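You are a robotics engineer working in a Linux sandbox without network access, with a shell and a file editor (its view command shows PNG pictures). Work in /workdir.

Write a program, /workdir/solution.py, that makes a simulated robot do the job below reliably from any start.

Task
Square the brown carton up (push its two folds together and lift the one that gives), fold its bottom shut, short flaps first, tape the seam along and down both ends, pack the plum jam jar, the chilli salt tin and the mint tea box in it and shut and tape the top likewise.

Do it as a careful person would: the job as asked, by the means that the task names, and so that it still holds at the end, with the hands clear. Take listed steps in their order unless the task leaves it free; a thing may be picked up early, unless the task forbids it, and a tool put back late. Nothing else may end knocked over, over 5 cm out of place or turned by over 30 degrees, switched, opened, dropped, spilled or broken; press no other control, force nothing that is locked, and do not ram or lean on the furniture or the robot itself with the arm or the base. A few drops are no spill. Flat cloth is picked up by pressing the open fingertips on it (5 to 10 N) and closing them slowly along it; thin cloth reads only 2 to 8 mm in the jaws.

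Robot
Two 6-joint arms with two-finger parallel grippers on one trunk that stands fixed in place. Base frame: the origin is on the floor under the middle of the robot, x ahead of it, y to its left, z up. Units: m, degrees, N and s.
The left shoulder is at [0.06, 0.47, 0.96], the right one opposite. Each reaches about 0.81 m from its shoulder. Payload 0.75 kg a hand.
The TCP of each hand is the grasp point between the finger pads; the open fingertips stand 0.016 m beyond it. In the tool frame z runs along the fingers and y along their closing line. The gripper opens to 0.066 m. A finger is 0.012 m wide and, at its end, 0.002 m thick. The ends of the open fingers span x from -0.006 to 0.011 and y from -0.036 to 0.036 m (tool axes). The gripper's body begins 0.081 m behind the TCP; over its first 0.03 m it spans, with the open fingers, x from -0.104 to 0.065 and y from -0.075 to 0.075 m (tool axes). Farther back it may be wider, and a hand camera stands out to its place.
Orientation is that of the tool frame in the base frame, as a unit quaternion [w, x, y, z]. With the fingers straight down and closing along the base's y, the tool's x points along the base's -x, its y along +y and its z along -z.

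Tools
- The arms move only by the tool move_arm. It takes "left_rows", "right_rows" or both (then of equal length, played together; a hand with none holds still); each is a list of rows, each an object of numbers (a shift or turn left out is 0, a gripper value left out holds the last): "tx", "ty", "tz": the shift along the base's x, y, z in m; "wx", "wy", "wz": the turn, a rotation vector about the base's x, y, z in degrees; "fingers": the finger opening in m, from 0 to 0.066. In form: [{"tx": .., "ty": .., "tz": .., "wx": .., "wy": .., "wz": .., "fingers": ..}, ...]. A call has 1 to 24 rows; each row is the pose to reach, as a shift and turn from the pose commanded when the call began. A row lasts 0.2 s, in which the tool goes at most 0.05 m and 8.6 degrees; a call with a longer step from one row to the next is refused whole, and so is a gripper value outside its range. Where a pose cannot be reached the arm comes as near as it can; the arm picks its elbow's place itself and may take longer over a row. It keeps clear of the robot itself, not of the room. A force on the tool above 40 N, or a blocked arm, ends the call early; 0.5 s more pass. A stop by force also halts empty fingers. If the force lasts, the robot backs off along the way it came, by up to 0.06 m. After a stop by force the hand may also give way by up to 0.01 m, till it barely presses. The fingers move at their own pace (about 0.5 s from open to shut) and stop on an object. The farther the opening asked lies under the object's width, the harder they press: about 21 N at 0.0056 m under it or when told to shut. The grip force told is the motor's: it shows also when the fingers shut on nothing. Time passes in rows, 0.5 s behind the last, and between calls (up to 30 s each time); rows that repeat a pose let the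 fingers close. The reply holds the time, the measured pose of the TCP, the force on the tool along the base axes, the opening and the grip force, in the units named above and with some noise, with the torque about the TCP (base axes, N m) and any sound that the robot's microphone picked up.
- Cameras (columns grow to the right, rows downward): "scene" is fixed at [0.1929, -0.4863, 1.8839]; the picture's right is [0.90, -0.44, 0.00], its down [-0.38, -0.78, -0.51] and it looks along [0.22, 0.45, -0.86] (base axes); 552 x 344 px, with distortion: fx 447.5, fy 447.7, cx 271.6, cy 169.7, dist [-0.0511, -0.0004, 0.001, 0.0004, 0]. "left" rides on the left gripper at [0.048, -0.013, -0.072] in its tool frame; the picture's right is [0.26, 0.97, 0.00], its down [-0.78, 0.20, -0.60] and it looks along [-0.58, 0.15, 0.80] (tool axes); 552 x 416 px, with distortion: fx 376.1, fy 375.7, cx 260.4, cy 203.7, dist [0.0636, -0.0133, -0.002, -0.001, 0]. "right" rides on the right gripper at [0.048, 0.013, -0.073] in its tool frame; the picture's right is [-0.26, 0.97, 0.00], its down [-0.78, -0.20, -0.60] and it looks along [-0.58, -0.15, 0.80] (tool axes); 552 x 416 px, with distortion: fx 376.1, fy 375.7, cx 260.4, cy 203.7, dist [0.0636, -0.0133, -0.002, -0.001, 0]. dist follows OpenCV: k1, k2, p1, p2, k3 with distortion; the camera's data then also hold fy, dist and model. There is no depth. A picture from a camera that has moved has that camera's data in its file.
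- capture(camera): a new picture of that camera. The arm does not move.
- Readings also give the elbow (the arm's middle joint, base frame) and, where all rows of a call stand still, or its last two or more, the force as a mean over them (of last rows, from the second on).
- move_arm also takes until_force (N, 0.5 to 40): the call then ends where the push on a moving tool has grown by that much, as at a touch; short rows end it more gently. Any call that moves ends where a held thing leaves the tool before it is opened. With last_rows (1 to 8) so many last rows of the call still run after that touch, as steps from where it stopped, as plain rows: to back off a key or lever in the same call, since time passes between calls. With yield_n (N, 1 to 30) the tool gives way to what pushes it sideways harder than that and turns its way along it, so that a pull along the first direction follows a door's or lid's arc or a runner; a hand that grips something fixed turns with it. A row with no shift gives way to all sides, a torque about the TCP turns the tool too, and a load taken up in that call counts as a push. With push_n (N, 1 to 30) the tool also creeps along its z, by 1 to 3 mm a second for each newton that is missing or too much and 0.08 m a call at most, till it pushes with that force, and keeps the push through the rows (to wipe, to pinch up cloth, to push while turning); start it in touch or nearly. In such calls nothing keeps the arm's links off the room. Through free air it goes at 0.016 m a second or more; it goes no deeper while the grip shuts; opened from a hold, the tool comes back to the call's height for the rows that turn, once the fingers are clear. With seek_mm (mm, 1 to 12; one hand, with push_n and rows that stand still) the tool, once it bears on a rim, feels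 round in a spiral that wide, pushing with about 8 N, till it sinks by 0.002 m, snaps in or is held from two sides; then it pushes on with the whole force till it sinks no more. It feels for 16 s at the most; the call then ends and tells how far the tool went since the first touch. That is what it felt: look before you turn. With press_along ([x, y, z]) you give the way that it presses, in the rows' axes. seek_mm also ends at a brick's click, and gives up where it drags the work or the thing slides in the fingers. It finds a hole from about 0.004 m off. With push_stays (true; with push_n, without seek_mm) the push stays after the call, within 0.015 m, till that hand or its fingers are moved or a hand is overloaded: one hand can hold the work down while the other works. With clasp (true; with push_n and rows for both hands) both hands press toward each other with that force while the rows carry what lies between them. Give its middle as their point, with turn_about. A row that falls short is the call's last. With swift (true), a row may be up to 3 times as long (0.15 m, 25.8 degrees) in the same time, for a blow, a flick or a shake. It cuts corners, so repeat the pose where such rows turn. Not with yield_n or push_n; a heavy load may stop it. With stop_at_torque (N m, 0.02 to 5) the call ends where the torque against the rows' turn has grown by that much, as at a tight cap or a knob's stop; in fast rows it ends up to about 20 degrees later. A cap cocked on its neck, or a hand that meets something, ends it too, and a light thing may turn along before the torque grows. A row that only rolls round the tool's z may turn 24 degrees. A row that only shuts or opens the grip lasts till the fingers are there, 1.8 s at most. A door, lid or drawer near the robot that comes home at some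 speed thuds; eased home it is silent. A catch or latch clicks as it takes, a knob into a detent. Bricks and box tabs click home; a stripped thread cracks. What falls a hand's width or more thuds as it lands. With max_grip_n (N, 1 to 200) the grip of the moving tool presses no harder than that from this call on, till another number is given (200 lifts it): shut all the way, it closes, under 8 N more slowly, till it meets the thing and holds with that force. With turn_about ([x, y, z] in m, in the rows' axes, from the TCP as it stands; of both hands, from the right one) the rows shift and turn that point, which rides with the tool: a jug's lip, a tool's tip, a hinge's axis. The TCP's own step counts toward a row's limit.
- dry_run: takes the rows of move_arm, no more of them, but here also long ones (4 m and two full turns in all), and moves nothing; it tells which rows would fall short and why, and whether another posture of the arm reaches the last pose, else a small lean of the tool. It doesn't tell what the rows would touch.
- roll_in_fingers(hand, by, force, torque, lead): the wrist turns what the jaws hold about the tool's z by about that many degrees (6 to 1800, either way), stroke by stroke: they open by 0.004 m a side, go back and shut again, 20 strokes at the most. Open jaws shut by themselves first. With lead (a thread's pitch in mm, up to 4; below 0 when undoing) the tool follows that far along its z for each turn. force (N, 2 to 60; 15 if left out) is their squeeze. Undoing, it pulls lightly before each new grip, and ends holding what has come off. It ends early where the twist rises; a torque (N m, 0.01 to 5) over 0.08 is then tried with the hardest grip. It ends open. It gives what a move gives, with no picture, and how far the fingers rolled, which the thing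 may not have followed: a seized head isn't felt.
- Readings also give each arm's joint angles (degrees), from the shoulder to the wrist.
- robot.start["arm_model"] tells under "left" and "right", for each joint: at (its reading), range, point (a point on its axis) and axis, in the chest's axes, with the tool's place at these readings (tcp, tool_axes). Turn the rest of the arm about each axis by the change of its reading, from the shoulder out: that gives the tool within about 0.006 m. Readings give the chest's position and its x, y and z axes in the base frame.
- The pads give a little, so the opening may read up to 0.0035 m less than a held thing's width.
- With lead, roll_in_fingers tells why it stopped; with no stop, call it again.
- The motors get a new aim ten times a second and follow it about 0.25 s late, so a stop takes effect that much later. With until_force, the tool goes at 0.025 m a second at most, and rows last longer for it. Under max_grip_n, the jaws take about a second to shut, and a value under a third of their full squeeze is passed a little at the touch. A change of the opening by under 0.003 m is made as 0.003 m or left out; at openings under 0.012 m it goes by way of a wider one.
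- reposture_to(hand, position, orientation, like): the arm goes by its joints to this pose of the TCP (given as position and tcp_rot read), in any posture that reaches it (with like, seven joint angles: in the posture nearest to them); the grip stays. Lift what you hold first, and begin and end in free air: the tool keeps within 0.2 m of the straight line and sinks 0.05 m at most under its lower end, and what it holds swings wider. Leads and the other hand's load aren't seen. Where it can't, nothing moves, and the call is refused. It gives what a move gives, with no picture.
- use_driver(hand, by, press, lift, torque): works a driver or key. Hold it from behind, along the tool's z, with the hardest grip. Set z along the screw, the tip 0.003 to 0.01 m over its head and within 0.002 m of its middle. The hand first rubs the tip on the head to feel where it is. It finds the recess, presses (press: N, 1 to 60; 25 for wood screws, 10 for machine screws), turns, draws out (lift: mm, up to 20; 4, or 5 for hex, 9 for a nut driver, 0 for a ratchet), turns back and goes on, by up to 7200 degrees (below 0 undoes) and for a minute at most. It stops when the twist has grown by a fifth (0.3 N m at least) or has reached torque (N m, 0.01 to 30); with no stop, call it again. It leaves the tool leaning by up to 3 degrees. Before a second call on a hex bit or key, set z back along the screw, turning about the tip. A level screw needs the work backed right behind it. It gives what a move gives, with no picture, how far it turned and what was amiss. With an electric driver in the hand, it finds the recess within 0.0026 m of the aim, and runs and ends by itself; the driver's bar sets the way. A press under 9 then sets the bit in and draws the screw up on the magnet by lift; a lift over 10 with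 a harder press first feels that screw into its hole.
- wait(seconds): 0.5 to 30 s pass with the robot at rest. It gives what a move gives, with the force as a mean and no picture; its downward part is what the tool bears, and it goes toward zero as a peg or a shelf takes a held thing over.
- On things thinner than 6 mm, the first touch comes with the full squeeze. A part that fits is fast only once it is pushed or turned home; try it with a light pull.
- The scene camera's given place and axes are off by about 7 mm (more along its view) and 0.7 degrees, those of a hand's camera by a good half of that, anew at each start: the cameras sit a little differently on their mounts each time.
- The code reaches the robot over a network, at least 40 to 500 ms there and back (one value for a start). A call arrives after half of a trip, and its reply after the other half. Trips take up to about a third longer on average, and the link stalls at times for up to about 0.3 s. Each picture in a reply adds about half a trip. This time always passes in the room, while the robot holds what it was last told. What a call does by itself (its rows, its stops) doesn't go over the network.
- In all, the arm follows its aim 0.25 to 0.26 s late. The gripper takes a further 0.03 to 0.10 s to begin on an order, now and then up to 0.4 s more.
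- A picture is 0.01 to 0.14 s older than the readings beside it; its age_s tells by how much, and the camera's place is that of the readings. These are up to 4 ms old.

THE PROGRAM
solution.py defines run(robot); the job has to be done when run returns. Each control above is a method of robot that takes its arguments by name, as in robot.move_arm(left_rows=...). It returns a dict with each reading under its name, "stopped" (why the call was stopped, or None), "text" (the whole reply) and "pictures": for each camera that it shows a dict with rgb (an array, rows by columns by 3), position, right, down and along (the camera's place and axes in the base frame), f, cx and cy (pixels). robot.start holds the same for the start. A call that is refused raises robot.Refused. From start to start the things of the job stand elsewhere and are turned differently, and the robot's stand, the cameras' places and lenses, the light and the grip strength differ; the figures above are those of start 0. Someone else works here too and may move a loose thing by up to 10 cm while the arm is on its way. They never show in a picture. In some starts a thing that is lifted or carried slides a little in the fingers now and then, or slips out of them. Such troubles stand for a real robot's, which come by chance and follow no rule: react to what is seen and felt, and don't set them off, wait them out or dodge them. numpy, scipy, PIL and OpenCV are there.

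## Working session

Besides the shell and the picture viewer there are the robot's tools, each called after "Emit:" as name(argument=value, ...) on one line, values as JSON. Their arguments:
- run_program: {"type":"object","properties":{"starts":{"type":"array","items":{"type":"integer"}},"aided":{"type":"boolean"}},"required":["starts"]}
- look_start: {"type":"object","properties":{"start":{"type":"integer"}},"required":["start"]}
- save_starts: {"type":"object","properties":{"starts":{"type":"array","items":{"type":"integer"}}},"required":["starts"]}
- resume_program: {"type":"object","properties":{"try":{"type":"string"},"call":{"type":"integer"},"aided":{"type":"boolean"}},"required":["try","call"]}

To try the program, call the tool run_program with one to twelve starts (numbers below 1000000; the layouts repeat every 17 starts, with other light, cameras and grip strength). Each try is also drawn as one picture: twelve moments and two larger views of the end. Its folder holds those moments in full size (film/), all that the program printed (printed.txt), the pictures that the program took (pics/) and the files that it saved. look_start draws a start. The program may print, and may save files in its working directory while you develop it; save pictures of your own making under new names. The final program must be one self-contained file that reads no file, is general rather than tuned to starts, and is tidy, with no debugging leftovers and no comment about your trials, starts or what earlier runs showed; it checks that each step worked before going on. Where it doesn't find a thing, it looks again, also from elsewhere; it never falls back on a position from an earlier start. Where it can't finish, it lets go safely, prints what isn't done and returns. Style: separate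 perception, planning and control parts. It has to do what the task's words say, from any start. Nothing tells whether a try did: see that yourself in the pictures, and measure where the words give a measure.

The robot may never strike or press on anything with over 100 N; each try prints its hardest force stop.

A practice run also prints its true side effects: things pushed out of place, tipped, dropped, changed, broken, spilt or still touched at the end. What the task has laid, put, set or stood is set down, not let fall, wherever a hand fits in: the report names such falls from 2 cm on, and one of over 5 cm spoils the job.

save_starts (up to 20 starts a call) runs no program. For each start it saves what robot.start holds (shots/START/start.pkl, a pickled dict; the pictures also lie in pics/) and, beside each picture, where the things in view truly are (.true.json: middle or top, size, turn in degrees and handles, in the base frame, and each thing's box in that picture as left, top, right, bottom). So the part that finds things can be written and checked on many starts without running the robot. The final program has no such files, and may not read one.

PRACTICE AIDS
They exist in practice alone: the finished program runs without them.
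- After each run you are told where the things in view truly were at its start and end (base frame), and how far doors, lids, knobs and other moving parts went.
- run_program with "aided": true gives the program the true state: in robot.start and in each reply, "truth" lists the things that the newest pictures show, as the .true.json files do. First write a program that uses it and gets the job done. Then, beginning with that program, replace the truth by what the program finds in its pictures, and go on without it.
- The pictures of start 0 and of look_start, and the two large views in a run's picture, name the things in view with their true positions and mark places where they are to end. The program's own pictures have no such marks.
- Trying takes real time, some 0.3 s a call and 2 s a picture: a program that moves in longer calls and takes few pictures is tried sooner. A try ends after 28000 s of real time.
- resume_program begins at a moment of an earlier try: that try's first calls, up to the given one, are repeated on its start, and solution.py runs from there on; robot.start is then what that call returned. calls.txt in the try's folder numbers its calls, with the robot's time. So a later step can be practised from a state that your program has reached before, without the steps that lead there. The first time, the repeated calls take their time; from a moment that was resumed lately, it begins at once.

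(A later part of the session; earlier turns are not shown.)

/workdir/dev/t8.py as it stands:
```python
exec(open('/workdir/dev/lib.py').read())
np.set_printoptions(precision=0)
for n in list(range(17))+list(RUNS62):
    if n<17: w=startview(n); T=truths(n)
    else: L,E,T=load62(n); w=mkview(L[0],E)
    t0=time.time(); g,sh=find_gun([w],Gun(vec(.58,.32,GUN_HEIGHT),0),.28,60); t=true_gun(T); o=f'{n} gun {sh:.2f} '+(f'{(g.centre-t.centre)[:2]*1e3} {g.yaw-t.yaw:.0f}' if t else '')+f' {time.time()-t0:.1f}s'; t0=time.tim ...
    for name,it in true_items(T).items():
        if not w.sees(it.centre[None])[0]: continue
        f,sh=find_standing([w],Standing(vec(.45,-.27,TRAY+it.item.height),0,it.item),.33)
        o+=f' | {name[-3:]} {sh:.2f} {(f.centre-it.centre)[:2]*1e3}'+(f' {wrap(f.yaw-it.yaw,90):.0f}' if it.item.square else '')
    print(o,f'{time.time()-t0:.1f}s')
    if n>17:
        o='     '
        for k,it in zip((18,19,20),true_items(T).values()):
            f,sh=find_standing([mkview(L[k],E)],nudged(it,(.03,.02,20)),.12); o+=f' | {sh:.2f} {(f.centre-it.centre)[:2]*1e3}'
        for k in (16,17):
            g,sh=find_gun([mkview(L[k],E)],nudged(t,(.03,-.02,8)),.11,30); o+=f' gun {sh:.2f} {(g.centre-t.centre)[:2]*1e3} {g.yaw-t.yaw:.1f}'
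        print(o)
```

```bash
cd /workdir; cat src/b_models.py; cat src/c_perception.py
```

```text
# ======================================================================================
# Models of the robot's body and of the things
# ======================================================================================

TABLE = 0.74                            # height of the table top
BOARD = 0.0035                          # thickness of the card
FLAP = 0.075                            # from a flap's crease to its free edge
HALF_LONG, HALF_SHORT = 0.107, 0.077    # from the carton's middle to its walls
LONG_CREASE, SHORT_CREASE = 0.0485, 0.0445
FLAT_TOP = 0.752                        # upper face of the flat carton
MIDDLE_HEIGHT = {"lying": 0.819, "bottom up": 0.864, "upright": 0.7905}
ROLLER = 0.0115                         # radius of the tape gun's roller
TRAY = 0.744                            # floor of the tray that the things stand on
GUN_HEIGHT = 0.769                      # middle plane of the gun as it lies on the table

# A tint is how much redder than green, and greener than blue, a thing's top is than the table.
Item = namedtuple("Item", "name half height square grip tint")
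ITEMS = (Item("plum jam jar", 0.0243, 0.062, False, 15.0, (-0.04, 0.18)),
         Item("chilli salt tin", 0.0255, 0.052, False, 12.0, (0.18, 0.36)),
         Item("mint tea box", 0.0252, 0.066, True, 8.0, (-0.49, 0.14)))

ROOM = [Box(vec(0.6, 0, TABLE - 0.05), np.eye(3), vec(0.6, 1.0, 0.05)),     # the table
        Box(vec(0, 0, 0.733), np.eye(3), vec(0.18, 0.6, 0.1))]              # the robot's deck


def finger_points():
    """Outline of one finger from its inner face, in tool axes."""
    return np.array([(x, y, z)
                     for z in np.arange(TIP, -0.079, -0.0078)
                     for x in np.linspace(np.interp(-z, [-TIP, 0.05], [-0.003, -0.028]),
                                          np.interp(-z, [-TIP, 0.035, 0.045], [0.006, 0.018, 0.028]), 3)
                     for y in (np.interp(-z, [-TIP, 0.05], [0, 0.005]),
                               np.interp(-z, [-TIP, 0.028, 0.045], [0.002, 0.022, 0.026]))])


FINGER = finger_points()
HAND_PARTS = [box_outline(vec(*low), vec(*high), 0.014) for low, high in (
    ((-0.020, -0.078, -0.100), (0.020, 0.078, -0.078)),     # rail
    ((0.045, -0.034, -0.094), (0.066, 0.034, -0.072)),      # camera
    ((-0.120, -0.025, -0.143), (-0.065, 0.025, -0.098)),    # outrigger
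    ((-0.065, -0.020, -0.110), (0.045, 0.020, -0.090)),     # bracket
    ((-0.030, -0.032, -0.215), (0.030, 0.032, -0.100)))]    # wrist
LINK = box_outline(vec(-0.03, -0.035, 0), vec(0.03, 0.035, 0.3), 0.03)

# The gun's axes: origin in the roller, x from the handle to the roller, y towards the roll.
GUN_ROLL, GUN_MIDDLE = vec(-0.105, 0.06, 0), vec(-0.14, 0.05, 0)
GUN_BOXES = [Box(GUN_ROLL, np.eye(3), vec(0.048, 0.048, 0.029)),
             Box(vec(-0.23, 0.0335, 0), np.eye(3), vec(0.065, 0.012, 0.017)),
             Box(vec(-0.025, 0.008, 0), np.eye(3), vec(0.036, 0.018, 0.029))]
GUN_PARTS = [box_outline(box.centre - box.half, box.centre + box.half, 0.014) for box in GUN_BOXES]


def arm_parts(hand, q, opening, carried=()):
    """Convex sets of points that outline an arm and what it carries (given in tool axes)."""
    p, R, joints, axes = chain(hand, q)
    finger = FINGER + opening / 2 * Y
    parts = [p + part @ R.T for part in (finger, finger * (1, -1, 1), *HAND_PARTS, *carried)]
    for start, end in ((joints[2], joints[3]), (joints[1], joints[2])):
        parts.append(start + LINK @ frame(end - start, np.cross(axes[1], end - start)).T)
    return parts


@dataclass(frozen=True)
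class Thing:
    """Something that lies on the table, with its place and turn."""
    centre: np.ndarray
    yaw: float

    @property
    def axes(self):
        return rz(self.yaw)

    def point(self, *local):
        return self.centre + self.axes @ vec(*local)


@dataclass(frozen=True)
class Flat(Thing):
    """The flat carton, from the middle of its outline at table height: x along the tube, folds at y = +-0.18."""
    attitude = "flat"

    def boxes(self):
        return [Box(self.point(0, 0, 0.006), self.axes, vec(0.1235, 0.18, 0.006))]


@dataclass(frozen=True)
class Gun(Thing):
    """The tape gun on the table, from its roller. Upside down it is taken as its own mirror image."""
    flipped: bool = False

    @property
    def axes(self):
        return rz(self.yaw) * (1, -1 if self.flipped else 1, 1)

    def boxes(self):
        return [Box(self.point(*box.centre), self.axes, box.half) for box in GUN_BOXES]


# How the gun hangs in the left hand once it has swung down in the fingers: its roller and its axes, in tool axes.
Hold = namedtuple("Hold", "roller axes")
HANGING_AXES = (ry(-51) @ DOWN @ rz(180)).T
HANGING = Hold(HANGING_AXES @ vec(0.203, -0.0325, 0.005), HANGING_AXES)


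@dataclass(frozen=True)
class Standing(Thing):
    """One of the things to pack, from the middle of its top."""
    item: Item = None

    def boxes(self):
        half = vec(self.item.half, self.item.half, self.item.height / 2)
        return [Box(self.centre - half[2] * Z, self.axes, half)]


FAR, NEAR, INNER, OUTER = range(4)      # the walls at +y, -y, -x and +x of a standing carton
SHUT = (90, 90, 90, 90)


@dataclass(frozen=True)
class Carton(Thing):
    """The squared carton, from its middle. Standing, its seam runs along y; lying, its tube runs along x."""
    attitude: str = "lying"
    shear: float = 0.0                  # how far its corners are from square
    upper: tuple = (0, 0, 0, 0)         # how far each flap is folded in; when lying, those at -x
    lower: tuple = (0, 0, 0, 0)
    play: tuple = (0, 0, 0, 0)          # how far each upper flap may be from that angle
    taped: bool = False                 # whether tape may hide the upper seam

    @property
    def top(self):
        """Outer face of the shut upper flaps."""
        return self.centre[2] + LONG_CREASE + 0.002

    def on_top(self, across, along, height=0.0):
        return self.point(across, along, LONG_CREASE + 0.002 + height)

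    def panels(self):
        """The four walls, the four upper flaps and the four lower flaps."""
        axes = self.axes @ ry(-90) if self.attitude == "lying" else self.axes
        across = vec(cosd(self.shear), -sind(self.shear), 0)
        walls = ((HALF_LONG * Y, across, HALF_SHORT, SHORT_CREASE), (-HALF_LONG * Y, -across, HALF_SHORT, SHORT_CREASE),
                 (-HALF_SHORT * across, Y, HALF_LONG, LONG_CREASE), (HALF_SHORT * across, -Y, HALF_LONG, LONG_CREASE))
        boxes = []

        def add(middle, along, up, half_width, half_height):
            boxes.append(Box(self.centre + axes @ middle, axes @ np.column_stack([along, up, np.cross(along, up)]),
                             vec(half_width, half_height, BOARD / 2)))

        for middle, along, half_width, crease in walls:
            add(middle, along, Z, half_width, crease)
        for end, angles in ((Z, self.upper), (-Z, self.lower)):
            for (middle, along, half_width, crease), angle in zip(walls, angles):
                up = end * cosd(angle) + np.cross(along, Z) * sind(angle)
                add(middle + crease * end + FLAP / 2 * up, along, up, half_width - 0.005, FLAP / 2)
        return boxes

    boxes = panels

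    def flap_point(self, wall, angle, radius, off=0.0, along=0.0):
        """Point by an upper flap at that angle: so far from its crease, off its outer face and along it."""
        out, reach, crease = ((Y, HALF_LONG, SHORT_CREASE), (-Y, HALF_LONG, SHORT_CREASE),
                              (-X, HALF_SHORT, LONG_CREASE), (X, HALF_SHORT, LONG_CREASE))[wall]
        return self.point(*(out * (reach - radius * sind(angle) + off * cosd(angle))
                            + Z * (crease + radius * cosd(angle) + off * sind(angle))
                            + (X if wall in (FAR, NEAR) else Y) * along))


# ======================================================================================
# Perception
# ======================================================================================

SCENE = "scene"
STEP, DARK_LINE, DARKER_LEFT = range(3)         # how an edge looks in a picture
TURNS = 12                                      # directions in which edges are mapped
FAINT, BOLD = 0.03, 0.12                        # least contrast of an edge of card, and of a coloured thing

Edges = namedtuple("Edges", "points along kind contrast")
Match = namedtuple("Match", "index pixels normals tried")


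@dataclass(frozen=True)
class Camera:
    position: np.ndarray
    axes: np.ndarray                            # right, down and along, as columns
    focal: np.ndarray
    middle: np.ndarray
    distortion: np.ndarray

    def project(self, points):
        local = (points - self.position) @ self.axes
        depth = np.maximum(local[..., 2], 1e-3)
        x, y = local[..., 0] / depth, local[..., 1] / depth
        k1, k2, p1, p2 = self.distortion[:4]
        r2 = np.minimum(x * x + y * y, 1.5)
        scale = 1 + r2 * (k1 + r2 * k2)
        return np.stack([x * scale + 2 * p1 * x * y + p2 * (r2 + 2 * x * x),
                         y * scale + 2 * p2 * x * y + p1 * (r2 + 2 * y * y)], -1) * self.focal + self.middle

    def moved(self, shift, turn, about):
        return replace(self, position=about + shift + turn @ (self.position - about), axes=turn @ self.axes)


def sample(image, pixels):
    """The image's values at any array of pixels; zero outside it."""
    flat = pixels.reshape(-1, 2).astype(np.float32)
    rows = np.vstack([flat, np.zeros((-len(flat) % 1024, 2), np.float32)]).reshape(-1, 1024, 2)
    values = cv2.remap(image, rows, None, cv2.INTER_LINEAR)
    return values.reshape(-1, *image.shape[2:])[:len(flat)].reshape(pixels.shape[:-1] + image.shape[2:])


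def blur(image, sigma):
    return cv2.GaussianBlur(image, (0, 0), sigma)


class View:
    """A picture, where its camera is, and which of its pixels the robot does not hide."""

    def __init__(self, name, picture, joints, errors, hiding):
        self.name, self.joints = name, joints
        u, _, v = np.linalg.svd(np.column_stack([picture["right"], picture["down"], picture["along"]]))
        self.given = Camera(vec(*picture["position"]), u @ v, vec(picture["f"], picture.get("fy", picture["f"])),
                            vec(picture["cx"], picture["cy"]), vec(*picture.get("dist", np.zeros(5))))
        self.camera = self.corrected(errors)
        self.log = blur(np.log(picture["rgb"].astype(np.float32) + 12), 0.7)
        free = np.ones(self.log.shape[:2], np.uint8)
        for part in hiding:
            ahead = part[(part - self.camera.position) @ self.camera.axes[:, 2] > 0.015]
            if len(ahead) > 2:
                cv2.fillConvexPoly(free, cv2.convexHull(self.camera.project(ahead).astype(np.int32)), 0)
        margin = 7 if name == SCENE else 31
        self.free = cv2.erode(free, np.ones((margin, margin))).astype(np.float32)

    def corrected(self, errors):
        """The camera, given the errors (mm and degrees) of its mount and of its arm's joints and place."""
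        camera = self.given
        camera = camera.moved(camera.axes @ errors[:3] / 1000, from_rotvec(camera.axes @ errors[3:6]), camera.position)
        if self.name == SCENE:
            return camera
        read, true = forward(self.name, self.joints), forward(self.name, self.joints + errors[6:12])
        return camera.moved(true.p - read.p + errors[12:] / 1000, true.R @ read.R.T, read.p)

    def scale(self, point):
        """Pixels to the metre at a point."""
        return self.camera.focal[0] / np.linalg.norm(point - self.camera.position)

    def sees(self, points, boxes=()):
        """Which points are in the picture, with neither the robot nor a box before them."""
        seen = sample(self.free, self.camera.project(points)) > 0.99
        for box in boxes:
            start = (points - box.centre) @ box.axes
            ray = (self.camera.position - points) @ box.axes + 1e-12
            ends = (np.stack([-box.half, box.half])[:, None] * 0.999 - start) / ray
            enter, leave = ends.min(0).max(1), ends.max(0).min(1)
            seen &= (enter > leave) | (leave * np.linalg.norm(ray, axis=1) < 0.001)
        return seen

    def tints(self, points):
        """How much redder than green, and greener than blue, the picture is at points than the table is."""
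        table = TABLE * Z + table_grid((0.3, -0.5), (0.7, 0.55), 0.02)
        wood = sample(self.log, self.camera.project(table[self.sees(table)]))
        wood = np.median(wood, 0) if len(wood) > 40 else vec(0.33, 0.2, 0)
        return -np.diff(sample(self.log, self.camera.project(points)) - wood, axis=-1)

    def edge_maps(self, slack, contrast):
        """How much an edge of each direction stands out within so many pixels of each pixel."""
        smooth = blur(self.log, max(0.6, slack / 4))
        dx, dy = (cv2.Sobel(smooth, -1, *order) / 8 for order in ((1, 0), (0, 1)))
        xx, xy, yy = (blur((a * b).sum(2), max(1.0, slack / 3)) for a, b in ((dx, dx), (dx, dy), (dy, dy)))
        size = np.sqrt(np.hypot(xx - yy, 2 * xy))
        strength = size / (size + 0.4 * contrast / max(1.0, slack / 4)) * self.free
        direction = np.degrees(np.arctan2(2 * xy, xx - yy)) / 2
        maps = []
        for turn in np.arange(TURNS) * 180 / TURNS:
            found = blur((strength * np.exp(-(wrap(direction - turn, 180) / 14) ** 2)).astype(np.float32), slack / 2)
            maps.append((found - blur(found, 3 * slack)) * self.free)
        return np.vstack(maps)


def line_edges(segments, contrast):
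    """Edges from (start, end, kind) triples."""
    rows = []
    for start, end, kind in segments:
        start, run = vec(*start), vec(*end) - start
        count = max(2, round(np.linalg.norm(run) / 0.008))
        rows += [(start + run * (index + 0.5) / count, unit(run), kind, contrast) for index in range(count)]
    return Edges(*map(np.array, zip(*rows)))


def circle_segments(centre, radius, kind, count=16):
    corners = [vec(*centre) + rz(360 * index / count) @ X * radius * 1.012 for index in range(count + 1)]
    return [(start, end, kind) for start, end in zip(corners, corners[1:])]


def placed(edges, origin, axes):
    return edges._replace(points=origin + edges.points @ axes.T, along=edges.along @ axes.T)


def picked(edges, index):
    return Edges(*(field[index] for field in edges))


def flat_edges():
    """Outline, slots and creases of the flat carton's upper layer."""
    def at(x, y):
        return x, y, FLAT_TOP - TABLE - 0.035 * max(y - 0.03, 0)

    segments = [(at(-0.04, 0.03), at(0.04, 0.03), DARK_LINE)]
    for s in (1, -1):
        near, far = sorted((s * 0.055, s * 0.115))
        segments += [(at(s * 0.1235, -0.175), at(s * 0.1235, 0.025), STEP),
                     (at(near, -0.177), at(far, -0.177), STEP), (at(near, 0.177), at(far, 0.177), STEP),
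                     (at(near, 0.027), at(far, 0.027), DARKER_LEFT), (at(far, 0.033), at(near, 0.033), DARKER_LEFT),
                     (at(s * LONG_CREASE, -0.175), at(s * LONG_CREASE, 0.025), DARK_LINE),
                     (at(s * SHORT_CREASE, 0.035), at(s * SHORT_CREASE, 0.175), DARK_LINE)]
    return line_edges(segments, FAINT)


FLAT_EDGES = flat_edges()


def image_normals(camera, edges):
    """Pixels of the edge points, and the unit vectors to the left of the edges there."""
    pixels = camera.project(edges.points)
    along = camera.project(edges.points + 0.001 * edges.along) - pixels
    along /= np.linalg.norm(along, axis=-1, keepdims=True) + 1e-9
    return pixels, along[..., ::-1] * (1, -1)


def match_edges(view, edges, boxes, reach):
    """Finds each visible edge point within so many pixels across its edge."""
    index = np.flatnonzero(view.sees(edges.points, boxes))
    if not len(index):
        return Match(index, np.zeros((0, 2)), np.zeros((0, 2)), 0)
    edges = picked(edges, index)
    pixels, normals = image_normals(view.camera, edges)
    wide = int(np.clip(0.0035 * view.scale(edges.points.mean(0)), 2, 5))
    across, along = np.arange(-reach - wide, reach + wide + 1), np.arange(-wide, wide + 1)
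    grid = (pixels[:, None, None] + across[:, None, None] * normals[:, None, None]
            + along[:, None] * (normals[:, ::-1] * (1, -1))[:, None, None])
    colour = sample(view.log, grid).mean(2)
    light, count = colour.mean(2), 2 * reach + 1
    change = colour[:, wide + 1:][:, :count] - colour[:, wide - 1:][:, :count]
    line = (light[:, :count] + light[:, -count:]) / 2 - light[:, wide:-wide]
    response = np.choose(edges.kind[:, None], [np.linalg.norm(change, axis=2), line, -change.mean(2)])
    best = (response * (1 - 0.5 * np.linspace(-1, 1, count) ** 2)).argmax(1)
    before, peak, after = (response[np.arange(len(best)), np.clip(best + k, 0, count - 1)] for k in (-1, 0, 1))
    offset = best - reach + np.clip(0.5 * (before - after) / np.minimum(before - 2 * peak + after, -1e-6), -1, 1)
    free = sample(view.free, grid[:, :, wide]).min(1) > 0.99
    good = free & (best > 0) & (best < count - 1) & (peak > edges.contrast)
    return Match(index[good], (pixels + normals * offset[:, None])[good], normals[good], free.sum())


def fit_edges(views, model, spread, reaches, camera=lambda view, values: view.camera):
    """Fits values, zero beforehand give or take their spread, so that a model's edges lie on those in the views.

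    model(values) gives edges and the boxes that may hide them. Returns the values, their uncertainty,
    and for each view how many edge points were confirmed and how many were looked for.
    """
    values = np.zeros(len(spread))

    def misses(values):
        points = model(values)[0].points
        return [((camera(view, values).project(points[match.index]) - match.pixels) * match.normals).sum(1)
                for view, match in zip(views, matches)]

    for reach in reaches:
        edges, boxes = model(values)
        matches = [match_edges(view, edges, boxes, max(2, round(reach * (0.5 if view.name == SCENE else 1))))
                   for view in views]
        noise = np.concatenate([np.full(len(match.index), max(0.8, reach / 4) * (0.6 if view.name == SCENE else 1))
                                for view, match in zip(views, matches)])
        miss = np.concatenate(misses(values)) / noise
        slopes = np.column_stack([(np.concatenate(misses(values + 0.01 * step)) / noise - miss) / 0.01
                                  for step in np.diag(spread)])
        change = np.zeros(len(spread))
        for softness in (1e4, 300, 30, 6, 2, 1, 1, 1):
            weighted = slopes.T / (1 + (miss + slopes @ change) ** 2 / softness) / 4
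            covariance = np.linalg.inv(weighted @ slopes + np.eye(len(spread)))
            change = -covariance @ (weighted @ miss + values / spread)
        values = values + change * spread
        for view in views:
            view.camera = camera(view, values)
    slack = [max(1.0 if view.name == SCENE else 2.0, 0.0013 * view.scale(edges.points.mean(0))) for view in views]
    counts = [((np.abs(miss) < most).sum(), match.tried) for miss, most, match in zip(misses(values), slack, matches)]
    return values, np.sqrt(np.diag(covariance)) * spread, np.array(counts)


def edge_scores(view, maps, edges, shifts):
    """How well a view's edge maps bear out edges, for each of many shifts of them."""
    normals = image_normals(view.camera, edges)[1]
    turn = np.round(np.degrees(np.arctan2(normals[:, 1], normals[:, 0])) * TURNS / 180).astype(int) % TURNS
    pixels = view.camera.project(edges.points + shifts[:, None])
    height = view.free.shape[0]
    inside = (pixels[..., 1] > 0) & (pixels[..., 1] < height - 1)
    pixels[..., 1] += turn * height
    return (sample(maps, pixels) * inside).sum(1)


def table_grid(low, high, step):
    return np.array(list(product(np.arange(low[0], high[0] + 1e-6, step), np.arange(low[1], high[1] + 1e-6, step), [0])))


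def nudged(thing, values):
    """The thing shifted by the first two values and turned by the third."""
    return replace(thing, centre=thing.centre + vec(*values[:2], 0), yaw=wrap(thing.yaw + values[2]))


def search(views, shape, thing, shifts, turns, step, keep, weights=1):
    """The few best poses, all unlike each other, among weighted shifts and turns of a thing with that shape."""
    scores = np.zeros((len(turns), len(shifts)))
    for view in views:
        maps = view.edge_maps(max(1.5, 0.7 * step * view.scale(thing.centre)), shape(thing)[0].contrast.min())
        for row, turn in zip(scores, turns):
            edges, boxes = shape(nudged(thing, (0, 0, turn)))
            edges = picked(edges, slice(None, None, 2))
            if boxes:
                edges = picked(edges, view.sees(edges.points, boxes))
            if len(edges.points):
                row += edge_scores(view, maps, edges, shifts)
    scores *= weights
    found = []
    for _ in range(keep):
        turn, shift = np.unravel_index(scores.argmax(), scores.shape)
        found.append(nudged(thing, (*shifts[shift, :2], turns[turn])))
        scores[np.ix_(np.abs(wrap(turns - turns[turn])) < 13, np.linalg.norm(shifts - shifts[shift], axis=1) < 2.5 * step)] = -9
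    return found


def flat_shape(flat):
    return placed(FLAT_EDGES, flat.centre, flat.axes), ()


def fit_pose(views, shape, thing, reaches=(8, 6, 4, 3)):
    """The thing moved onto its edges in the views, and the share of its edge points that confirm it."""
    values, _, counts = fit_edges(views, lambda values: shape(nudged(thing, values)), vec(0.01, 0.01, 5), reaches)
    return nudged(thing, values), counts[:, 0].sum() / max(counts[:, 1].sum(), 0.5 * len(shape(thing)[0].points))


def find_flat(views):
    """The flat carton anywhere on the table."""
    guesses = search(views, flat_shape, Flat(TABLE * Z, 0), table_grid((0.26, -0.2), (0.62, 0.3), 0.01),
                     np.arange(-180, 180, 4.0), 0.01, 6)
    return max((fit_pose(views, flat_shape, guess) for guess in guesses), key=lambda fit: fit[1])


HAND_SPREAD = vec(4, 4, 4, 0.45, 0.45, 0.45, 1, 1, 1, 3, 3, 4, 2.5, 2.5, 1.5)
ERROR_SPREAD = {SCENE: vec(6, 6, 9, 0.7, 0.7, 0.7), LEFT: HAND_SPREAD, RIGHT: HAND_SPREAD}


def register(view, flat):
    """Moves a hand's camera to where it sees the flat carton as its picture does. Tells how well that went."""
    fits, given = [], view.camera
    for guess in search([view], flat_shape, flat, table_grid((-0.06, -0.06), (0.06, 0.06), 0.006),
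                        np.arange(-14, 14.1, 2), 0.008, 3):
        view.camera = first = given.moved(flat.centre - guess.centre, rz(flat.yaw - guess.yaw), guess.centre)
        counts = fit_edges([view], lambda values: flat_shape(flat), vec(0.01, 0.01, 0.015, 4, 4, 4), (14, 10, 7, 5, 4),
                           lambda _, values: first.moved(values[:3], from_rotvec(values[3:]), flat.centre))[2][0]
        fits.append((counts[0] / max(counts[1], 80), view.camera))
        view.camera = given
    share, view.camera = max(fits, key=lambda fit: fit[0])
    return share


def calibrate(scene, hand_views, flat):
    """Errors of the cameras' mounts and of the joints, and the true place of the flat carton that all views show."""
    views = [scene] + [view for view in hand_views if register(view, flat) > 0.55]
    ends = np.cumsum([3] + [len(spread) for spread in ERROR_SPREAD.values()])

    def errors(values):
        return dict(zip(ERROR_SPREAD, np.split(values, ends)[1:]))

    values, _, counts = fit_edges(views, lambda values: flat_shape(nudged(flat, values)),
                                  np.r_[0.03, 0.03, 3, np.concatenate(list(ERROR_SPREAD.values()))], (5, 10, 6, 4, 4),
                                  lambda view, values: view.corrected(errors(values)[view.name]))
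    agreeing = [view.name for view, (good, tried) in zip(views, counts) if good > 0.5 * tried]
    if SCENE not in agreeing or min(map(agreeing.count, SIDE)) < 5:
        raise Trouble("the views of the flat carton do not agree")
    return errors(values), nudged(flat, values)
```

```bash
cd /workdir; cat src/c_perception2.py; cat dev/lib.py
```

```text
def gun_edges():
    """Rims of the roll, its core and the roller, and the edges of the handle."""
    rim = GUN_ROLL + 0.024 * Z
    segments = (circle_segments(rim, 0.0535, STEP, 20) + circle_segments(rim, 0.0363, DARK_LINE, 20)
                + circle_segments(0.024 * Z, 0.0125, STEP, 6))
    segments += [((-0.288, y, z), (-0.172, y, z), STEP) for y in (0.023, 0.044) for z in (0.0155, -0.0155)]
    segments += [((x, 0.026, 0.014), (x, 0.041, 0.014), STEP) for x in (-0.294, -0.167)]
    return line_edges(segments, BOLD)


GUN_EDGES = gun_edges()
GUN_RED = (0.74, -0.11)
GUN_RED_SPOTS = np.array([vec(x, 0.0335, 0.015) for x in np.linspace(-0.28, -0.18, 6)]
                         + [GUN_ROLL + rz(turn) @ vec(0.024, 0, 0.024) for turn in range(0, 360, 60)])


def in_sight(gun, points):
    """Which points on the gun its side plate leaves to be seen from above."""
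    return (points[:, 0] < -0.165) | (points[:, 1] > 0.07) | (not gun.flipped)


def gun_shape(gun):
    edges, handle = picked(GUN_EDGES, in_sight(gun, GUN_EDGES.points)), gun.boxes()[1]
    return placed(edges, gun.centre, gun.axes), [handle._replace(half=handle.half - 0.002)]


def top_shape(thing):
    """Rim of the top of a thing to pack."""
    half = thing.item.half
    sides = [(rz(turn) @ vec(half, -half, 0), rz(turn) @ vec(half, half, 0), STEP) for turn in range(0, 360, 90)]
    rim = line_edges(sides if thing.item.square else circle_segments(0 * Z, half, STEP), BOLD)
    return placed(rim, thing.centre, thing.axes), ()


def panel_edges(faces, ticks):
    """Sides and end of a panel whose half sizes are one, on some of its faces."""
    def spread(count):
        return (np.arange(count) + 0.5) * 2 / count - 1

    rows = [(vec(side, up, face), Y, STEP, FAINT) for face in faces for side in (-1, 1) for up in spread(6)]
    rows += [(vec(along, 1, face), X, STEP, FAINT) for face in faces for along in spread(ticks)]
    return Edges(*map(np.array, zip(*rows)))


WALL_EDGES, FLAP_EDGES = panel_edges((-1,), 12), panel_edges((-1, 1), 12)


def panel_shape(box, edges):
    return placed(edges._replace(points=edges.points * box.half), box.centre, box.axes)


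def carton_edges(boxes):
    parts = [panel_shape(box, WALL_EDGES if index < 4 else FLAP_EDGES) for index, box in enumerate(boxes)]
    return Edges(*map(np.concatenate, zip(*parts)))


SHUT_POINTS = carton_edges(Carton(0 * Z, 0, "upright", upper=SHUT).panels()).points
BESIDE_TAPE = (np.abs(SHUT_POINTS[:, 0]) > 0.028) | (SHUT_POINTS[:, 2] < 0)


def carton_shape(carton):
    boxes = carton.panels()
    return picked(carton_edges(boxes), BESIDE_TAPE if carton.taped else slice(None)), boxes


def shifts_within(radius, step):
    grid = table_grid((-radius, -radius), (radius, radius), step)
    return grid[np.linalg.norm(grid, axis=1) <= radius + 1e-6]


def best_fit(fits):
    return max(fits, key=lambda fit: fit[1])


def find_near(views, shape, thing, radius, turn):
    """The thing within that many metres and degrees of where it was, and how well the views confirm it."""
    step = float(np.clip(radius / 8, 0.004, 0.008))
    guesses = search(views, shape, thing, shifts_within(radius, step), np.linspace(-turn, turn, 2 * round(turn / 4) + 1),
                     step, 2 if radius < 0.05 else 5)
    return best_fit(fit_pose(views, shape, guess, (12, 8, 6, 4)) for guess in guesses)


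def likeness(views, tint, spots, places):
    """How well the views show a tint at all of some spots round each of many places, from 0 to 1."""
    total, count = 0, 1e-3
    for view in views:
        points = places[:, None] + spots
        red, green = np.moveaxis(view.tints(points) - tint, -1, 0)
        seen = view.sees(points.reshape(-1, 3)).reshape(red.shape)
        total += (seen * np.exp(-((red - 0.3 * green) / (0.11 + 0.15 * abs(tint[0]))) ** 2 - (green / 0.4) ** 2)).sum(1)
        count += seen.sum(1)
    return total / np.maximum(count, len(spots) / 2)


def find_gun(views, gun, radius, turn):
    """The tape gun, by its red parts and its edges, within that many metres and degrees of where it was."""
    def redness(gun, shifts):
        spots = GUN_RED_SPOTS[in_sight(gun, GUN_RED_SPOTS)]
        return likeness(views, GUN_RED, spots @ gun.axes.T, gun.centre + shifts) ** 2

    step = float(np.clip(radius / 8, 0.004, 0.008))
    shifts, turns = shifts_within(radius, step), np.arange(-turn, turn + 1, 4.0)
    guesses = search(views, gun_shape, gun, shifts, turns, step, 3,
                     np.array([redness(nudged(gun, (0, 0, angle)), shifts) for angle in turns]))
    fits = [fit_pose(views, gun_shape, guess, (14, 10, 6, 4)) for guess in guesses]
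    return best_fit((found, min(share, redness(found, np.zeros((1, 3)))[0] * 2)) for found, share in fits)


def find_standing(views, thing, radius):
    """A thing to pack, by its tint and its rim, within that many metres of where it was."""
    def alike(places):
        return likeness(views, thing.item.tint, np.array([rz(turn) @ X * 0.018 for turn in range(0, 360, 30)]), places)

    step = 0.004 if radius < 0.15 else 0.006
    shifts = shifts_within(radius, step)
    turns = np.arange(-45, 45, 7.5) if thing.item.square else np.zeros(1)
    guesses = search(views, top_shape, thing, shifts, turns, step, 4, alike(thing.centre + shifts))
    fits = [fit_pose(views, top_shape, guess, (14, 10, 6, 4)) for guess in guesses]
    return best_fit((found, share * alike(found.centre[None])[0] ** 0.3) for found, share in fits)


def bent(carton, values):
    """The carton nudged by three values, sheared by the fourth, and with its upper flaps turned by the rest."""
    shear = carton.shear + values[3]
    rise = HALF_SHORT * (cosd(shear) - cosd(carton.shear)) * (carton.attitude == "lying")
    moved = nudged(carton, values)
    return replace(moved, centre=moved.centre + rise * Z, shear=shear, upper=tuple(carton.upper + values[4:]))


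def scan_flaps(views, carton):
    """The carton with each upper flap at the angle, within its play, that the views bear out best."""
    maps = [view.edge_maps(max(1.5, 0.003 * view.scale(carton.centre)), FAINT) for view in views]

    def score(option):
        boxes = option.panels()
        edges = panel_shape(boxes[4 + wall], FLAP_EDGES)
        seen = [picked(edges, view.sees(edges.points, boxes)) for view in views]
        return sum(edge_scores(*parts, np.zeros((1, 3)))[0] for parts in zip(views, maps, seen) if len(parts[2].points))

    for wall in (INNER, OUTER, FAR, NEAR):
        turns = sorted(np.arange(-carton.play[wall], carton.play[wall] + 1, 4.0), key=abs)
        carton = max((bent(carton, np.eye(8)[4 + wall] * turn) for turn in turns), key=score)
    return carton


def find_carton(views, carton, radius):
    """The carton, flat or squared, within that many metres of where it was, and how well the views confirm it."""
    turn = 8 if radius < 0.05 else 40
    if carton.attitude == "flat":
        return find_near(views, flat_shape, carton, radius, turn)
    carton = scan_flaps(views, find_near(views, carton_shape, carton, radius, turn)[0])
    values, _, counts = fit_edges(views, lambda values: carton_shape(bent(carton, values)),
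                                  vec(0.01, 0.01, 4, 4, *np.clip(carton.play, 0.5, 5)), (10, 8, 6, 4))
    return bent(carton, values), counts[:, 0].sum() / max(counts[:, 1].sum(), 100)


def find_roller(view, roller, axes):
    """The roller, by the leading half of its black end, level with where it is thought to be; and how sure that is."""
    rim = np.array([rz(turn) @ X for turn in range(-170, 11, 12)]) @ axes.T
    light = view.log.mean(2)
    for radius, step, width in ((0.022, 0.002, 0.0022), (0.004, 0.0005, 0.001)):
        places = roller + shifts_within(radius, step)
        inner, outer = (view.camera.project(places[:, None] - 0.026 * axes[:, 2] + rim * (0.011 + side * width))
                        for side in (-1, 1))
        seen = sample(light, inner) > 1
        scores = (np.clip((sample(light, outer) - sample(light, inner)) / 0.7, 0, 1) * seen).mean(1)
        roller = places[scores.argmax()]
    return roller, scores.max()


def find_seam(view, carton):
    """The shut carton, moved onto its dark seam and its inner edge in a close view; and how sure that is."""
    def lines(turn, across):
        line = np.outer(np.arange(-0.09, 0.09, 0.004), rz(turn) @ Y) + vec(across, -0.02, 0)
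        sideways = np.add.outer(shifts, (-0.0012, 0, 0.0012))[..., None, None] * X
        pixels = view.camera.project(carton.on_top(0, 0) + (line + sideways) @ carton.axes.T)
        return np.moveaxis(sample(view.log, pixels), 1, 0), sample(view.free, pixels).min(1) > 0.99

    shifts, fits = np.arange(-0.02, 0.02, 0.0003), []
    for turn in np.arange(-6, 6.1, 0.5):
        (before, on, after), _ = lines(turn, 0)
        seam = np.clip((np.minimum(before, after) - on).mean(-1) / 0.3, 0, 1).sum(1)
        (before, _, after), seen = lines(turn, -HALF_SHORT + 0.0005)
        edge = (np.clip(np.linalg.norm(after - before, axis=-1) / 0.25, 0, 1) * seen).sum(1)
        scores = seam + 0.6 * edge
        middle = carton.point(*vec(shifts[scores.argmax()], -0.02, 0) + rz(turn) @ Y * 0.02)
        fits.append((replace(carton, centre=middle, yaw=carton.yaw + turn), scores.max() / 12))
    return best_fit(fits)


def find_bare(views, carton):
    """Which spots of the tape's path have the colour of the card on either side of it, in all views."""
    wall, depths = HALF_LONG + BOARD / 2, (0.018, 0.03, 0.042)
    parts = {"near end": [(-wall, -depth) for depth in depths], "far end": [(wall, -depth) for depth in depths],
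             "near half": [(-along, 0) for along in np.arange(0.01, 0.1, 0.02)],
             "far half": [(along, 0) for along in np.arange(0.01, 0.1, 0.02)]}
    body = Box(carton.centre, carton.axes, vec(HALF_SHORT, HALF_LONG, LONG_CREASE))

    def unlike(view, spot):
        points = np.array([carton.on_top(side * across, *spot) for side in (-1, 1) for across in (0.008, 0.014, 0.036, 0.042)])
        colours = sample(view.log, view.camera.project(points)).reshape(2, 2, 2, 3).mean(2)
        change = colours[:, 0] - colours[:, 1]
        return (np.linalg.norm(np.diff(change), axis=1) + 0.2 * np.abs(change.mean(1))).min() * view.sees(points, [body]).all()

    return {part: sum(max(unlike(view, spot) for view in views) < 0.045 for spot in spots) for part, spots in parts.items()}


class Eyes:
    """Takes pictures and knows the errors of the cameras."""

    def __init__(self, robot, arms):
        self.robot, self.arms = robot, arms
        self.errors = {name: np.zeros(len(spread)) for name, spread in ERROR_SPREAD.items()}

    def view(self, name, hiding=SIDE):
        picture = self.robot.capture(camera=name)["pictures"][name]
        parts = [part for hand in hiding for part in self.arms.parts(hand)]
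        return View(name, picture, None if name == SCENE else self.arms.read(name), self.errors[name], parts)

    def views(self, hands):
        return [self.view(name) for name in (SCENE, *hands)]
import glob,pickle,json,os,sys,time
for f in sorted(glob.glob('/workdir/src/[a-f]_*.py')): exec(compile(open(f).read(),f,'exec'))
np.set_printoptions(precision=3,suppress=True,linewidth=200)
def truths(n):
    T={}
    for f in glob.glob(f'/workdir/shots/{n}/pics/*.true.json'):
        t=json.load(open(f)); T.update({a['name']:a for a in (t if isinstance(t,list) else t['things'])})
    return T
def true_flat(T):
    for k,d in (('back wall',-.075),('left wall',.105),('right wall',-.105)):
        w=T.get('brown carton '+k)
        if w:
            yaw=heading(-vec(*w['axis'])); return Flat(vec(*w['centre'][:2],TABLE)-rz(yaw)@vec(0,d,0),yaw)
def true_gun(T):
    g=T.get('red tape gun')
    if g: return Gun(vec(*g['centre'])+rz(g['yaw'])@vec(.1415,-.0505,0),g['yaw'])
def true_items(T):
    return {i.name:Standing(vec(*T[i.name]['centre'][:2],T[i.name]['foot_top_z'][1]),wrap(T[i.name]['yaw'],90),i) for i in ITEMS if i.name in T}
def save(ims,cols=3,scale=1.,out='/workdir/tmp/m.png'):
    ims=[cv2.resize(np.ascontiguousarray(i),None,fx=scale,fy=scale,interpolation=cv2.INTER_CUBIC if scale>1 else cv2.INTER_AREA) for i in ims]
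    h=max(i.shape[0] for i in ims); w=max(i.shape[1] for i in ims); W=np.zeros((h*((len(ims)+cols-1)//cols),w*min(cols,len(ims)),3),'u1')
    for k,i in enumerate(ims): W[k//cols*h:k//cols*h+i.shape[0],k%cols*w:k%cols*w+i.shape[1]]=i if i.ndim==3 else i[...,None]
    cv2.imwrite(out,W[...,::-1])
def start(n): return pickle.load(open(f'/workdir/shots/{n}/start.pkl','rb'))
def load(run):
    L=pickle.load(open(sorted(glob.glob(f'/workdir/runs/{run}*/log.pkl'),key=len)[0],'rb'))
    for v in L: v['picture']['rgb']=cv2.imdecode(v.pop('jpg'),1); v['T']={t['name']:t for t in v['truth'] or []}
    return L
ERR0={LEFT:np.zeros(15),RIGHT:np.zeros(15),'scene':np.zeros(6)}
def mkview(v,E=ERR0):
    r=v['reply']; q={h:np.delete(r[h+'_joint angles'],2) for h in SIDE}
    parts=[p for h in SIDE for p in arm_parts(h,q[h]+E[h][6:12],r[h+'_gripper_width'])]
    w=View(v['camera'],v['picture'],q.get(v['camera']),E[v['camera']],parts); w.rgb=v['picture']['rgb']; return w
def draw(w,edges=None,boxes=(),k=1,col=(0,255,0)):
    im=cv2.resize(w.rgb,None,fx=k,fy=k,interpolation=cv2.INTER_CUBIC); m=cv2.resize(w.free,None,fx=k,fy=k)<.5; im[m]=im[m]*.7+vec(0,0,70)
    if edges is not None:
        for u in w.camera.project(edges.points[w.sees(edges.points,boxes)]): cv2.circle(im,tuple(np.round((u+.5)*k-.5).astype(int)),1,col,-1)
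    return im if w.name=='scene' else im[::-1,::-1]
def startview(n,cam='scene'):
    s=start(n); return mkview(dict(camera=cam,picture=s['pictures'][cam],reply=s))
RUNS62=(102,105,109,110,113,117)
def load62(n):
    L=load(f'062_start{n}'); E=pickle.load(open(f'/workdir/tmp/E{n}.pkl','rb')); T={}
    for v in L: T.update(v['T'])
    return L,E,T
def st(v): return eval(v['state'].replace(', sure=True','').replace(', sure=False',''),dict(globals(),array=np.array,Item=lambda name,**k: next(i for i in ITEMS if i.name==name)))
def lview(v):
    d,arms,E=st(v); return mkview(v,E)
def pics(run,idx,cols=3,scale=1.):
    L=load(run); save([L[i]['picture']['rgb'] if L[i]['camera']=='scene' else L[i]['picture']['rgb'][::-1,::-1] for i in idx],cols,scale); return L
```

```bash
cd /workdir; cat dev/harness.py; cat dev/sum.py; ls runs | tail -50 | tr '\n' ' '; cat tmp/t8.py
```

```text
# ---- development harness ----
import pickle, traceback, glob, os, time, sys, functools
np.set_printoptions(precision=4, suppress=True, linewidth=250)
DEV = open('dev.txt', 'w', buffering=1)
def log(*a): print(*a, file=DEV)
def mm(v): return '[' + ' '.join('%.0f' % (1000 * x) for x in v) + ']'
def ints(v): return '[' + ' '.join('?' if x is None else '%.0f' % x for x in v) + ']'
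def true_carton(T, like):
    g = lambda n: T.get('brown carton ' + n)
    l, r, f = g('left wall'), g('right wall'), T.get('brown carton')
    if not (l or r): return None
    w, sign = (l, 1) if l else (r, -1)
    if w['centre'][2] < .755:
        yaw = heading(-vec(*w['axis'])); return Flat(vec(*w['centre'][:2], TABLE) - rz(yaw) @ vec(0, .105 * sign, 0), yaw)
    if l and r: a, b = vec(*l['centre']), vec(*r['centre']); c = (a + b) / 2; yaw = wrap(heading(a - b) - 90)
    elif f: yaw = wrap(f['yaw'] + 90); c = vec(*w['centre']) - rz(yaw) @ Y * .107 * sign
    else: return None
    l = w
    att = 'lying' if abs(l['axis'][2]) < .7 else 'upright' if l['axis'][2] * UPSIGN > 0 else 'bottom up'
    names = dict(lying=('bottom', 'top', ('left', 'right', 'front', 'back')), upright=('top', 'bottom', ('left', 'right', 'back', 'front')))
    up, lo, ws = names['upright' if att == 'upright' else 'lying']
    fl = lambda e, d: tuple((g(f'{w} {e} flap') or {}).get('now', x if like else None) for w, x in zip(ws, d))
    sh = (90 - l['now']) * (-1 if att == 'upright' else 1)
    return Carton(c, yaw, att, sh, fl(up, getattr(like, 'upper', (0,) * 4)), fl(lo, getattr(like, 'lower', (0,) * 4)), getattr(like, 'play', (0,) * 4))
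UPSIGN = -1
def true_gun(T):
    g = T.get('red tape gun')
    if g: return Gun(vec(*g['centre']) + rz(g['yaw']) @ vec(.1415, -.0505, 0), g['yaw'])
def true_item(T, i):
    if i.name in T: return Standing(vec(*T[i.name]['centre'][:2], T[i.name]['foot_top_z'][1]), wrap(T[i.name]['yaw'], 90), i)
def show(t):
    if t is None: return 'None'
    s = f'{mm(t.centre)} {t.yaw:.1f}'
    return s + (f' {t.attitude[:3]} {t.shear:.0f} {ints(t.upper)}' if isinstance(t, Carton) else '')
class Rec:
    def __init__(s, robot):
        s.r = robot; s.start = robot.start; s.Refused = robot.Refused; s.log = []; s.truth = {}; s.fresh = {}; s.calls = 0; s.last = robot.start; s.job = None; s.where = []; s.shown = ''; s.see(robot.start)
    def see(s, r):
        if r.get('truth'): s.fresh.update({t['name']: t for t in r['truth']}); s.truth.update(s.fresh); s.tc = true_carton(s.fresh, None) or getattr(s, 'tc', None)
    def __getattr__(s, name):
        def call(**k):
            try: r = getattr(s.r, name)(**k)
            except s.Refused as e: log('   REFUSED', name, e); s.calls += 1; raise
            s.calls += 1
            if name == 'capture':
                s.see(r); p = r['pictures'][k['camera']]
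                s.log.append(dict(camera=k['camera'], picture={a: b for a, b in p.items() if a != 'rgb'}, jpg=cv2.imencode('.png', p['rgb'])[1], reply={a: b for a, b in s.last.items() if a not in ('pictures', 'truth')}, truth=r.get('truth'), where='/'.join(s.where), state=state(s.job)))
            else:
                s.last = r; s.fresh = {}; s.see(r)
                odd = [l[:170] for l in r['text'].split('\n') if not l.startswith(('left_', 'right_', 'chest', 't:', 'left joints', 'right joints', 'stops so'))]
                s.odd = ' '.join(odd).replace('heard: ', '')
                if odd and name != 'move_arm': log('   !', r['t'], odd)
            return r
        return call
    def save(s): pickle.dump(s.log, open('log.pkl', 'wb'))
def state(j):
    with np.printoptions(precision=9, threshold=10 ** 9, linewidth=10 ** 6):
        return repr((dict((k, v) for k, v in vars(j).items() if k not in ('arms', 'eyes', 'robot')), {h: replace(a, load=a.load._replace(parts=())) for h, a in j.arms.arm.items()}, j.eyes.errors))
def restore(j, text, reply):
    d, j.arms.arm, j.eyes.errors = eval(text, dict(globals(), array=np.array, Item=lambda name, **k: next(i for i in ITEMS if i.name == name), Hold=lambda **k: HANGING if 'swing' in k else Hold(**k))); vars(j).update(d); j.arms.reply = reply
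    if j.hold: j.arms.carry(LEFT, gun_load(j.hold))
STATES = []
def traced(name, f):
    @functools.wraps(f)
    def g(s, *a, **k):
        r = s.arms.robot; r.where.append(name)
        STATES.append((r.calls, '/'.join(r.where), state(s), {a: b for a, b in s.arms.reply.items() if a not in ('pictures', 'truth')}))
        log(f'> {r.calls} t={s.arms.reply["t"]:.0f} {"/".join(r.where)} pic {len(r.log)}')
        try: return f(s, *a, **k)
        except Trouble as e:
            if not hasattr(e, 'told'): e.told = 1; log('TROUBLE', name, e)
            raise
        finally: r.where.pop()
    return g
QUIET = ('steps', 'obstacles', 'expect', 'travel', 'step_aside', 'locate', 'approach', 'approach_carton', 'roll', 'roller', 'correct_roller', 'set_hold', 'at_work', 'long_hover', 'see_carton', 'see_gun', 'see_thing', 'attempt', 'succeeds')
for cls in (Bench, Job):
    for n_, f_ in list(vars(cls).items()):
        if callable(f_) and not n_.startswith('_') and n_ not in QUIET: setattr(cls, n_, traced(n_, f_))
def true_roller(j):
    r = j.arms.robot; g = r.fresh.get('red tape gun'); c = getattr(r, 'tc', None)
    if not g or not isinstance(c, Carton): return None
    o = vec(*c.centre[:2], c.centre[2] + .0505); C = c.axes.T @ (vec(*g['centre']) - o); H = c.axes.T @ (vec(*g['handles'][0]) - o); d = H - C
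    lam = np.degrees(np.arctan2(d[1], d[2])) - 10.3; G = rx(-lam) @ np.column_stack([-Z, -Y, -X]); p = C + G @ vec(.1415, -.0505, 0); p[0] = C[0] + (C[0] - H[0]) * 1.45
    return p, lam, g['tilt']
def gunstate(j):
    t = true_roller(j); r = j.arms.reply; tau = jacobian(LEFT, j.arms.read(LEFT)).T @ np.r_[r['left_contact_force'], r['left_ft_torque']]
    return (f"TRUE {mm(t[0])} lean {t[1]:.0f} tilt {t[2]}" if t else '') + f' t6 {tau[5]:.2f} push{ints(j.arms.arm[LEFT].push @ j.carton.axes)}'
_send = Arms.send
def send(s, orders, options):
    try: _send(s, orders, options)
    finally:
        if WATCH: s.robot.see(s.robot.r.capture(camera=SCENE)); s.robot.calls += 1
        f = sys._getframe(1)
        last = ''
        while f and f.f_code.co_name in ('send3', 'play', 'follow', 'move', 'shift', 'grip', 'settle', 'travel', 'roll', 'step_aside'): last = f.f_code.co_name; f = f.f_back
        j = s.robot.job; c = true_carton(s.robot.fresh, None); taping = j.hold and isinstance(j.carton, Carton) and not any('_gun' in w for w in s.robot.where)
        log(f'   {s.robot.calls} {f.f_code.co_name} {last} n{len(orders)}', *[f'{h[0].upper()} lack{mm(s.lack(h))} ' + (f'w{1000 * s.width(h):.1f}' if taping else f'F{ints(s.force(h))} w{1000 * s.width(h):.0f}') for h in SIDE if h in orders[0]],
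            'roller ' + mm(j.roller()) + ' ' + gunstate(j) if taping else '', '| ' + show(c) if c and show(c) != s.robot.shown else '', '!' + s.robot.odd if s.robot.odd else '')
        s.robot.shown = show(c) if c else s.robot.shown
        STATES.append((s.robot.calls, '.', state(j), {a: b for a, b in s.reply.items() if a not in ('pictures', 'truth')}))
Arms.send = send
_locate = Bench.locate
def locate(s, name, find, guesses, hands, spare):
    r = s.arms.robot; shares = []; t0 = time.process_time(); n0 = len(r.log)
    def spy(*a):
        out = find(*a); shares.append(round(float(out[1]), 2)); return out
    try: found = _locate(s, name, spy, guesses, hands, spare)
    except Trouble:
        found = None
        if not SUBST: log(f'  = {name} pics {n0}.. shares {shares} NOT FOUND'); raise
    g = guesses[0]; T = r.fresh
    true = true_carton(T, found or g) if name == 'carton' else true_gun(T) if name == 'tape gun' else true_item(T, g.item)
    bad = true is not None and (found is None or type(found) != type(true) or np.linalg.norm((found.centre - true.centre)[:2]) > .012 or getattr(found, 'attitude', 0) != getattr(true, 'attitude', 0)
                                or ((not isinstance(true, Standing) or true.item.square) and abs(wrap(found.yaw - true.yaw, 90 if isinstance(true, Standing) else 360)) > 6)
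                                or (isinstance(true, Carton) and np.abs(np.subtract(found.upper, true.upper)).max() > 20))
    log(f'  = {name} pics {n0}.. shares {shares} cpu {time.process_time() - t0:.1f} found {show(found)} true {show(true)}', 'BAD' * bool(bad))
    if bad and SUBST:
        if isinstance(true, Carton): true = replace(true, centre=vec(*true.centre[:2], (found or g).centre[2] if (found or g).attitude == true.attitude else MIDDLE_HEIGHT[true.attitude]))
        return true
    if found is None: raise Trouble(name + ' not found')
    return found
Bench.locate = locate
def spy(name, text):
    f = globals()[name]
    def g(*a):
        out = f(*a); log('  =', name, text(a, out)); return out
    globals()[name] = g
spy('find_roller', lambda a, o: f'{mm(o[0] - a[1])} {o[1]:.2f}')
spy('find_seam', lambda a, o: f'{1000 * (o[0].centre - a[1].centre) @ a[1].axes[:, 0]:.1f} {o[0].yaw - a[1].yaw:.1f} {o[1]:.2f}')
spy('find_bare', lambda a, o: {k: int(v) for k, v in o.items()})
SUBST, RESUME, CODE, WATCH = False, None, None, False
_run, _init = run, Job.__init__
def init(s, robot): _init(s, robot); robot.job = s
Job.__init__ = init
def run(robot):
    r = Rec(robot)
    try:
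        if RESUME:
            j = Job(r) if 'left_joint angles' in r.start else None
            calls, where, text, reply = [x for x in pickle.load(open(glob.glob(f'/workdir/runs/{RESUME[0]}/states.pkl')[0], 'rb')) if x[0] == RESUME[1]][-1]
            if j is None: r.start = r.last = reply; j = Job(r)
            restore(j, text.replace(', sure=True', '').replace(', sure=False', ''), reply); r.calls = calls; CODE(j)
        elif CODE: CODE(Job(r))
        else: _run(r)
    except Exception as e:
        log(traceback.format_exc() if not isinstance(e, Trouble) else repr(e)); print('EXC', '/'.join(f.name for f in traceback.extract_tb(e.__traceback__) if f.name != 'g'), repr(e))
    r.save(); pickle.dump(STATES, open('states.pkl', 'wb'))
def from_step(j, name):
    names = [n for n, _ in j.steps()]
    for n, step in j.steps()[next(i for i, n in enumerate(names) if name in n):]:
        if not j.attempt(n, step): return
import sys,glob,re
for d in sorted(glob.glob(f'/workdir/runs/{sys.argv[1]}*')):
    L=open(d+'/dev.txt').read().split('\n'); print('==',d.split('/')[-1]); where=''
    for l in L:
        if l.startswith('>'): where=l
        if 'TROUBLE' in l or 'BAD' in l or 'NOT FOUND' in l or 'REFUSED' in l or 'Error' in l or (re.search(r' !.*(?!rip|snap)',l) and re.sub(r'rip|snap|,| ','',l.split(' !')[-1])): print('  ',where[2:60],'|',re.sub(' +',' ',l)[:200])
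    sh=[max(map(float,m.group(1).split(','))) for l in L for m in [re.search(r'shares \[(.*?)\]',l)] if m]
    print('   lowest shares',sorted(sh)[:4],'roller',[l.split()[-1] for l in L if 'find_roller' in l],'bare',[sum(map(int,re.findall(r': (\d+)',l))) for l in L if 'find_bare' in l])
062_start117 063_start0 063_start4 063_start7 063_start9 064_start9 065_start9 066_start0 067_start9 068_start9 069_start9 070_start9 071_start9 072_start9 073_start9 074_start0 074_start4 074_start7 074_start9 075_start4 075_start7 075_start9 076_start15 076_start4 076_start7 076_start9 077_start0 077_start1 077_start15 077_start2 077_start4 077_start7 078_start15 078_start3 078_start4 078_start5 078_start6 078_start8 079_start8 080_start8 081_start8 082_start8 083_start10 083_start11 083_start12 083_start13 083_start14 083_start16 083_start5 083_start8 exec(open('dev/lib.py').read())
L=load('083_start10')
true=Carton(vec(.381,.015,.7905),-43.1,'upright',-2,(0,0,1,1),SHUT); false=Carton(vec(.346,-.018,.7905),-46.8,'upright',-5,(-8,-3,-1,0),SHUT)
ims=[]
for c in (true,false):
    for i in (88,89,90):
        v=lview(L[i]); e,b=carton_shape(c)
        if v.name=='scene':
            u=v.camera.project(true.centre).astype(int); im=draw(v,e,b,3)[3*u[1]-208:3*u[1]+208,3*u[0]-276:3*u[0]+276]
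        else: im=draw(v,e,b)
        ims.append(im)
save(ims,3,.8)
```

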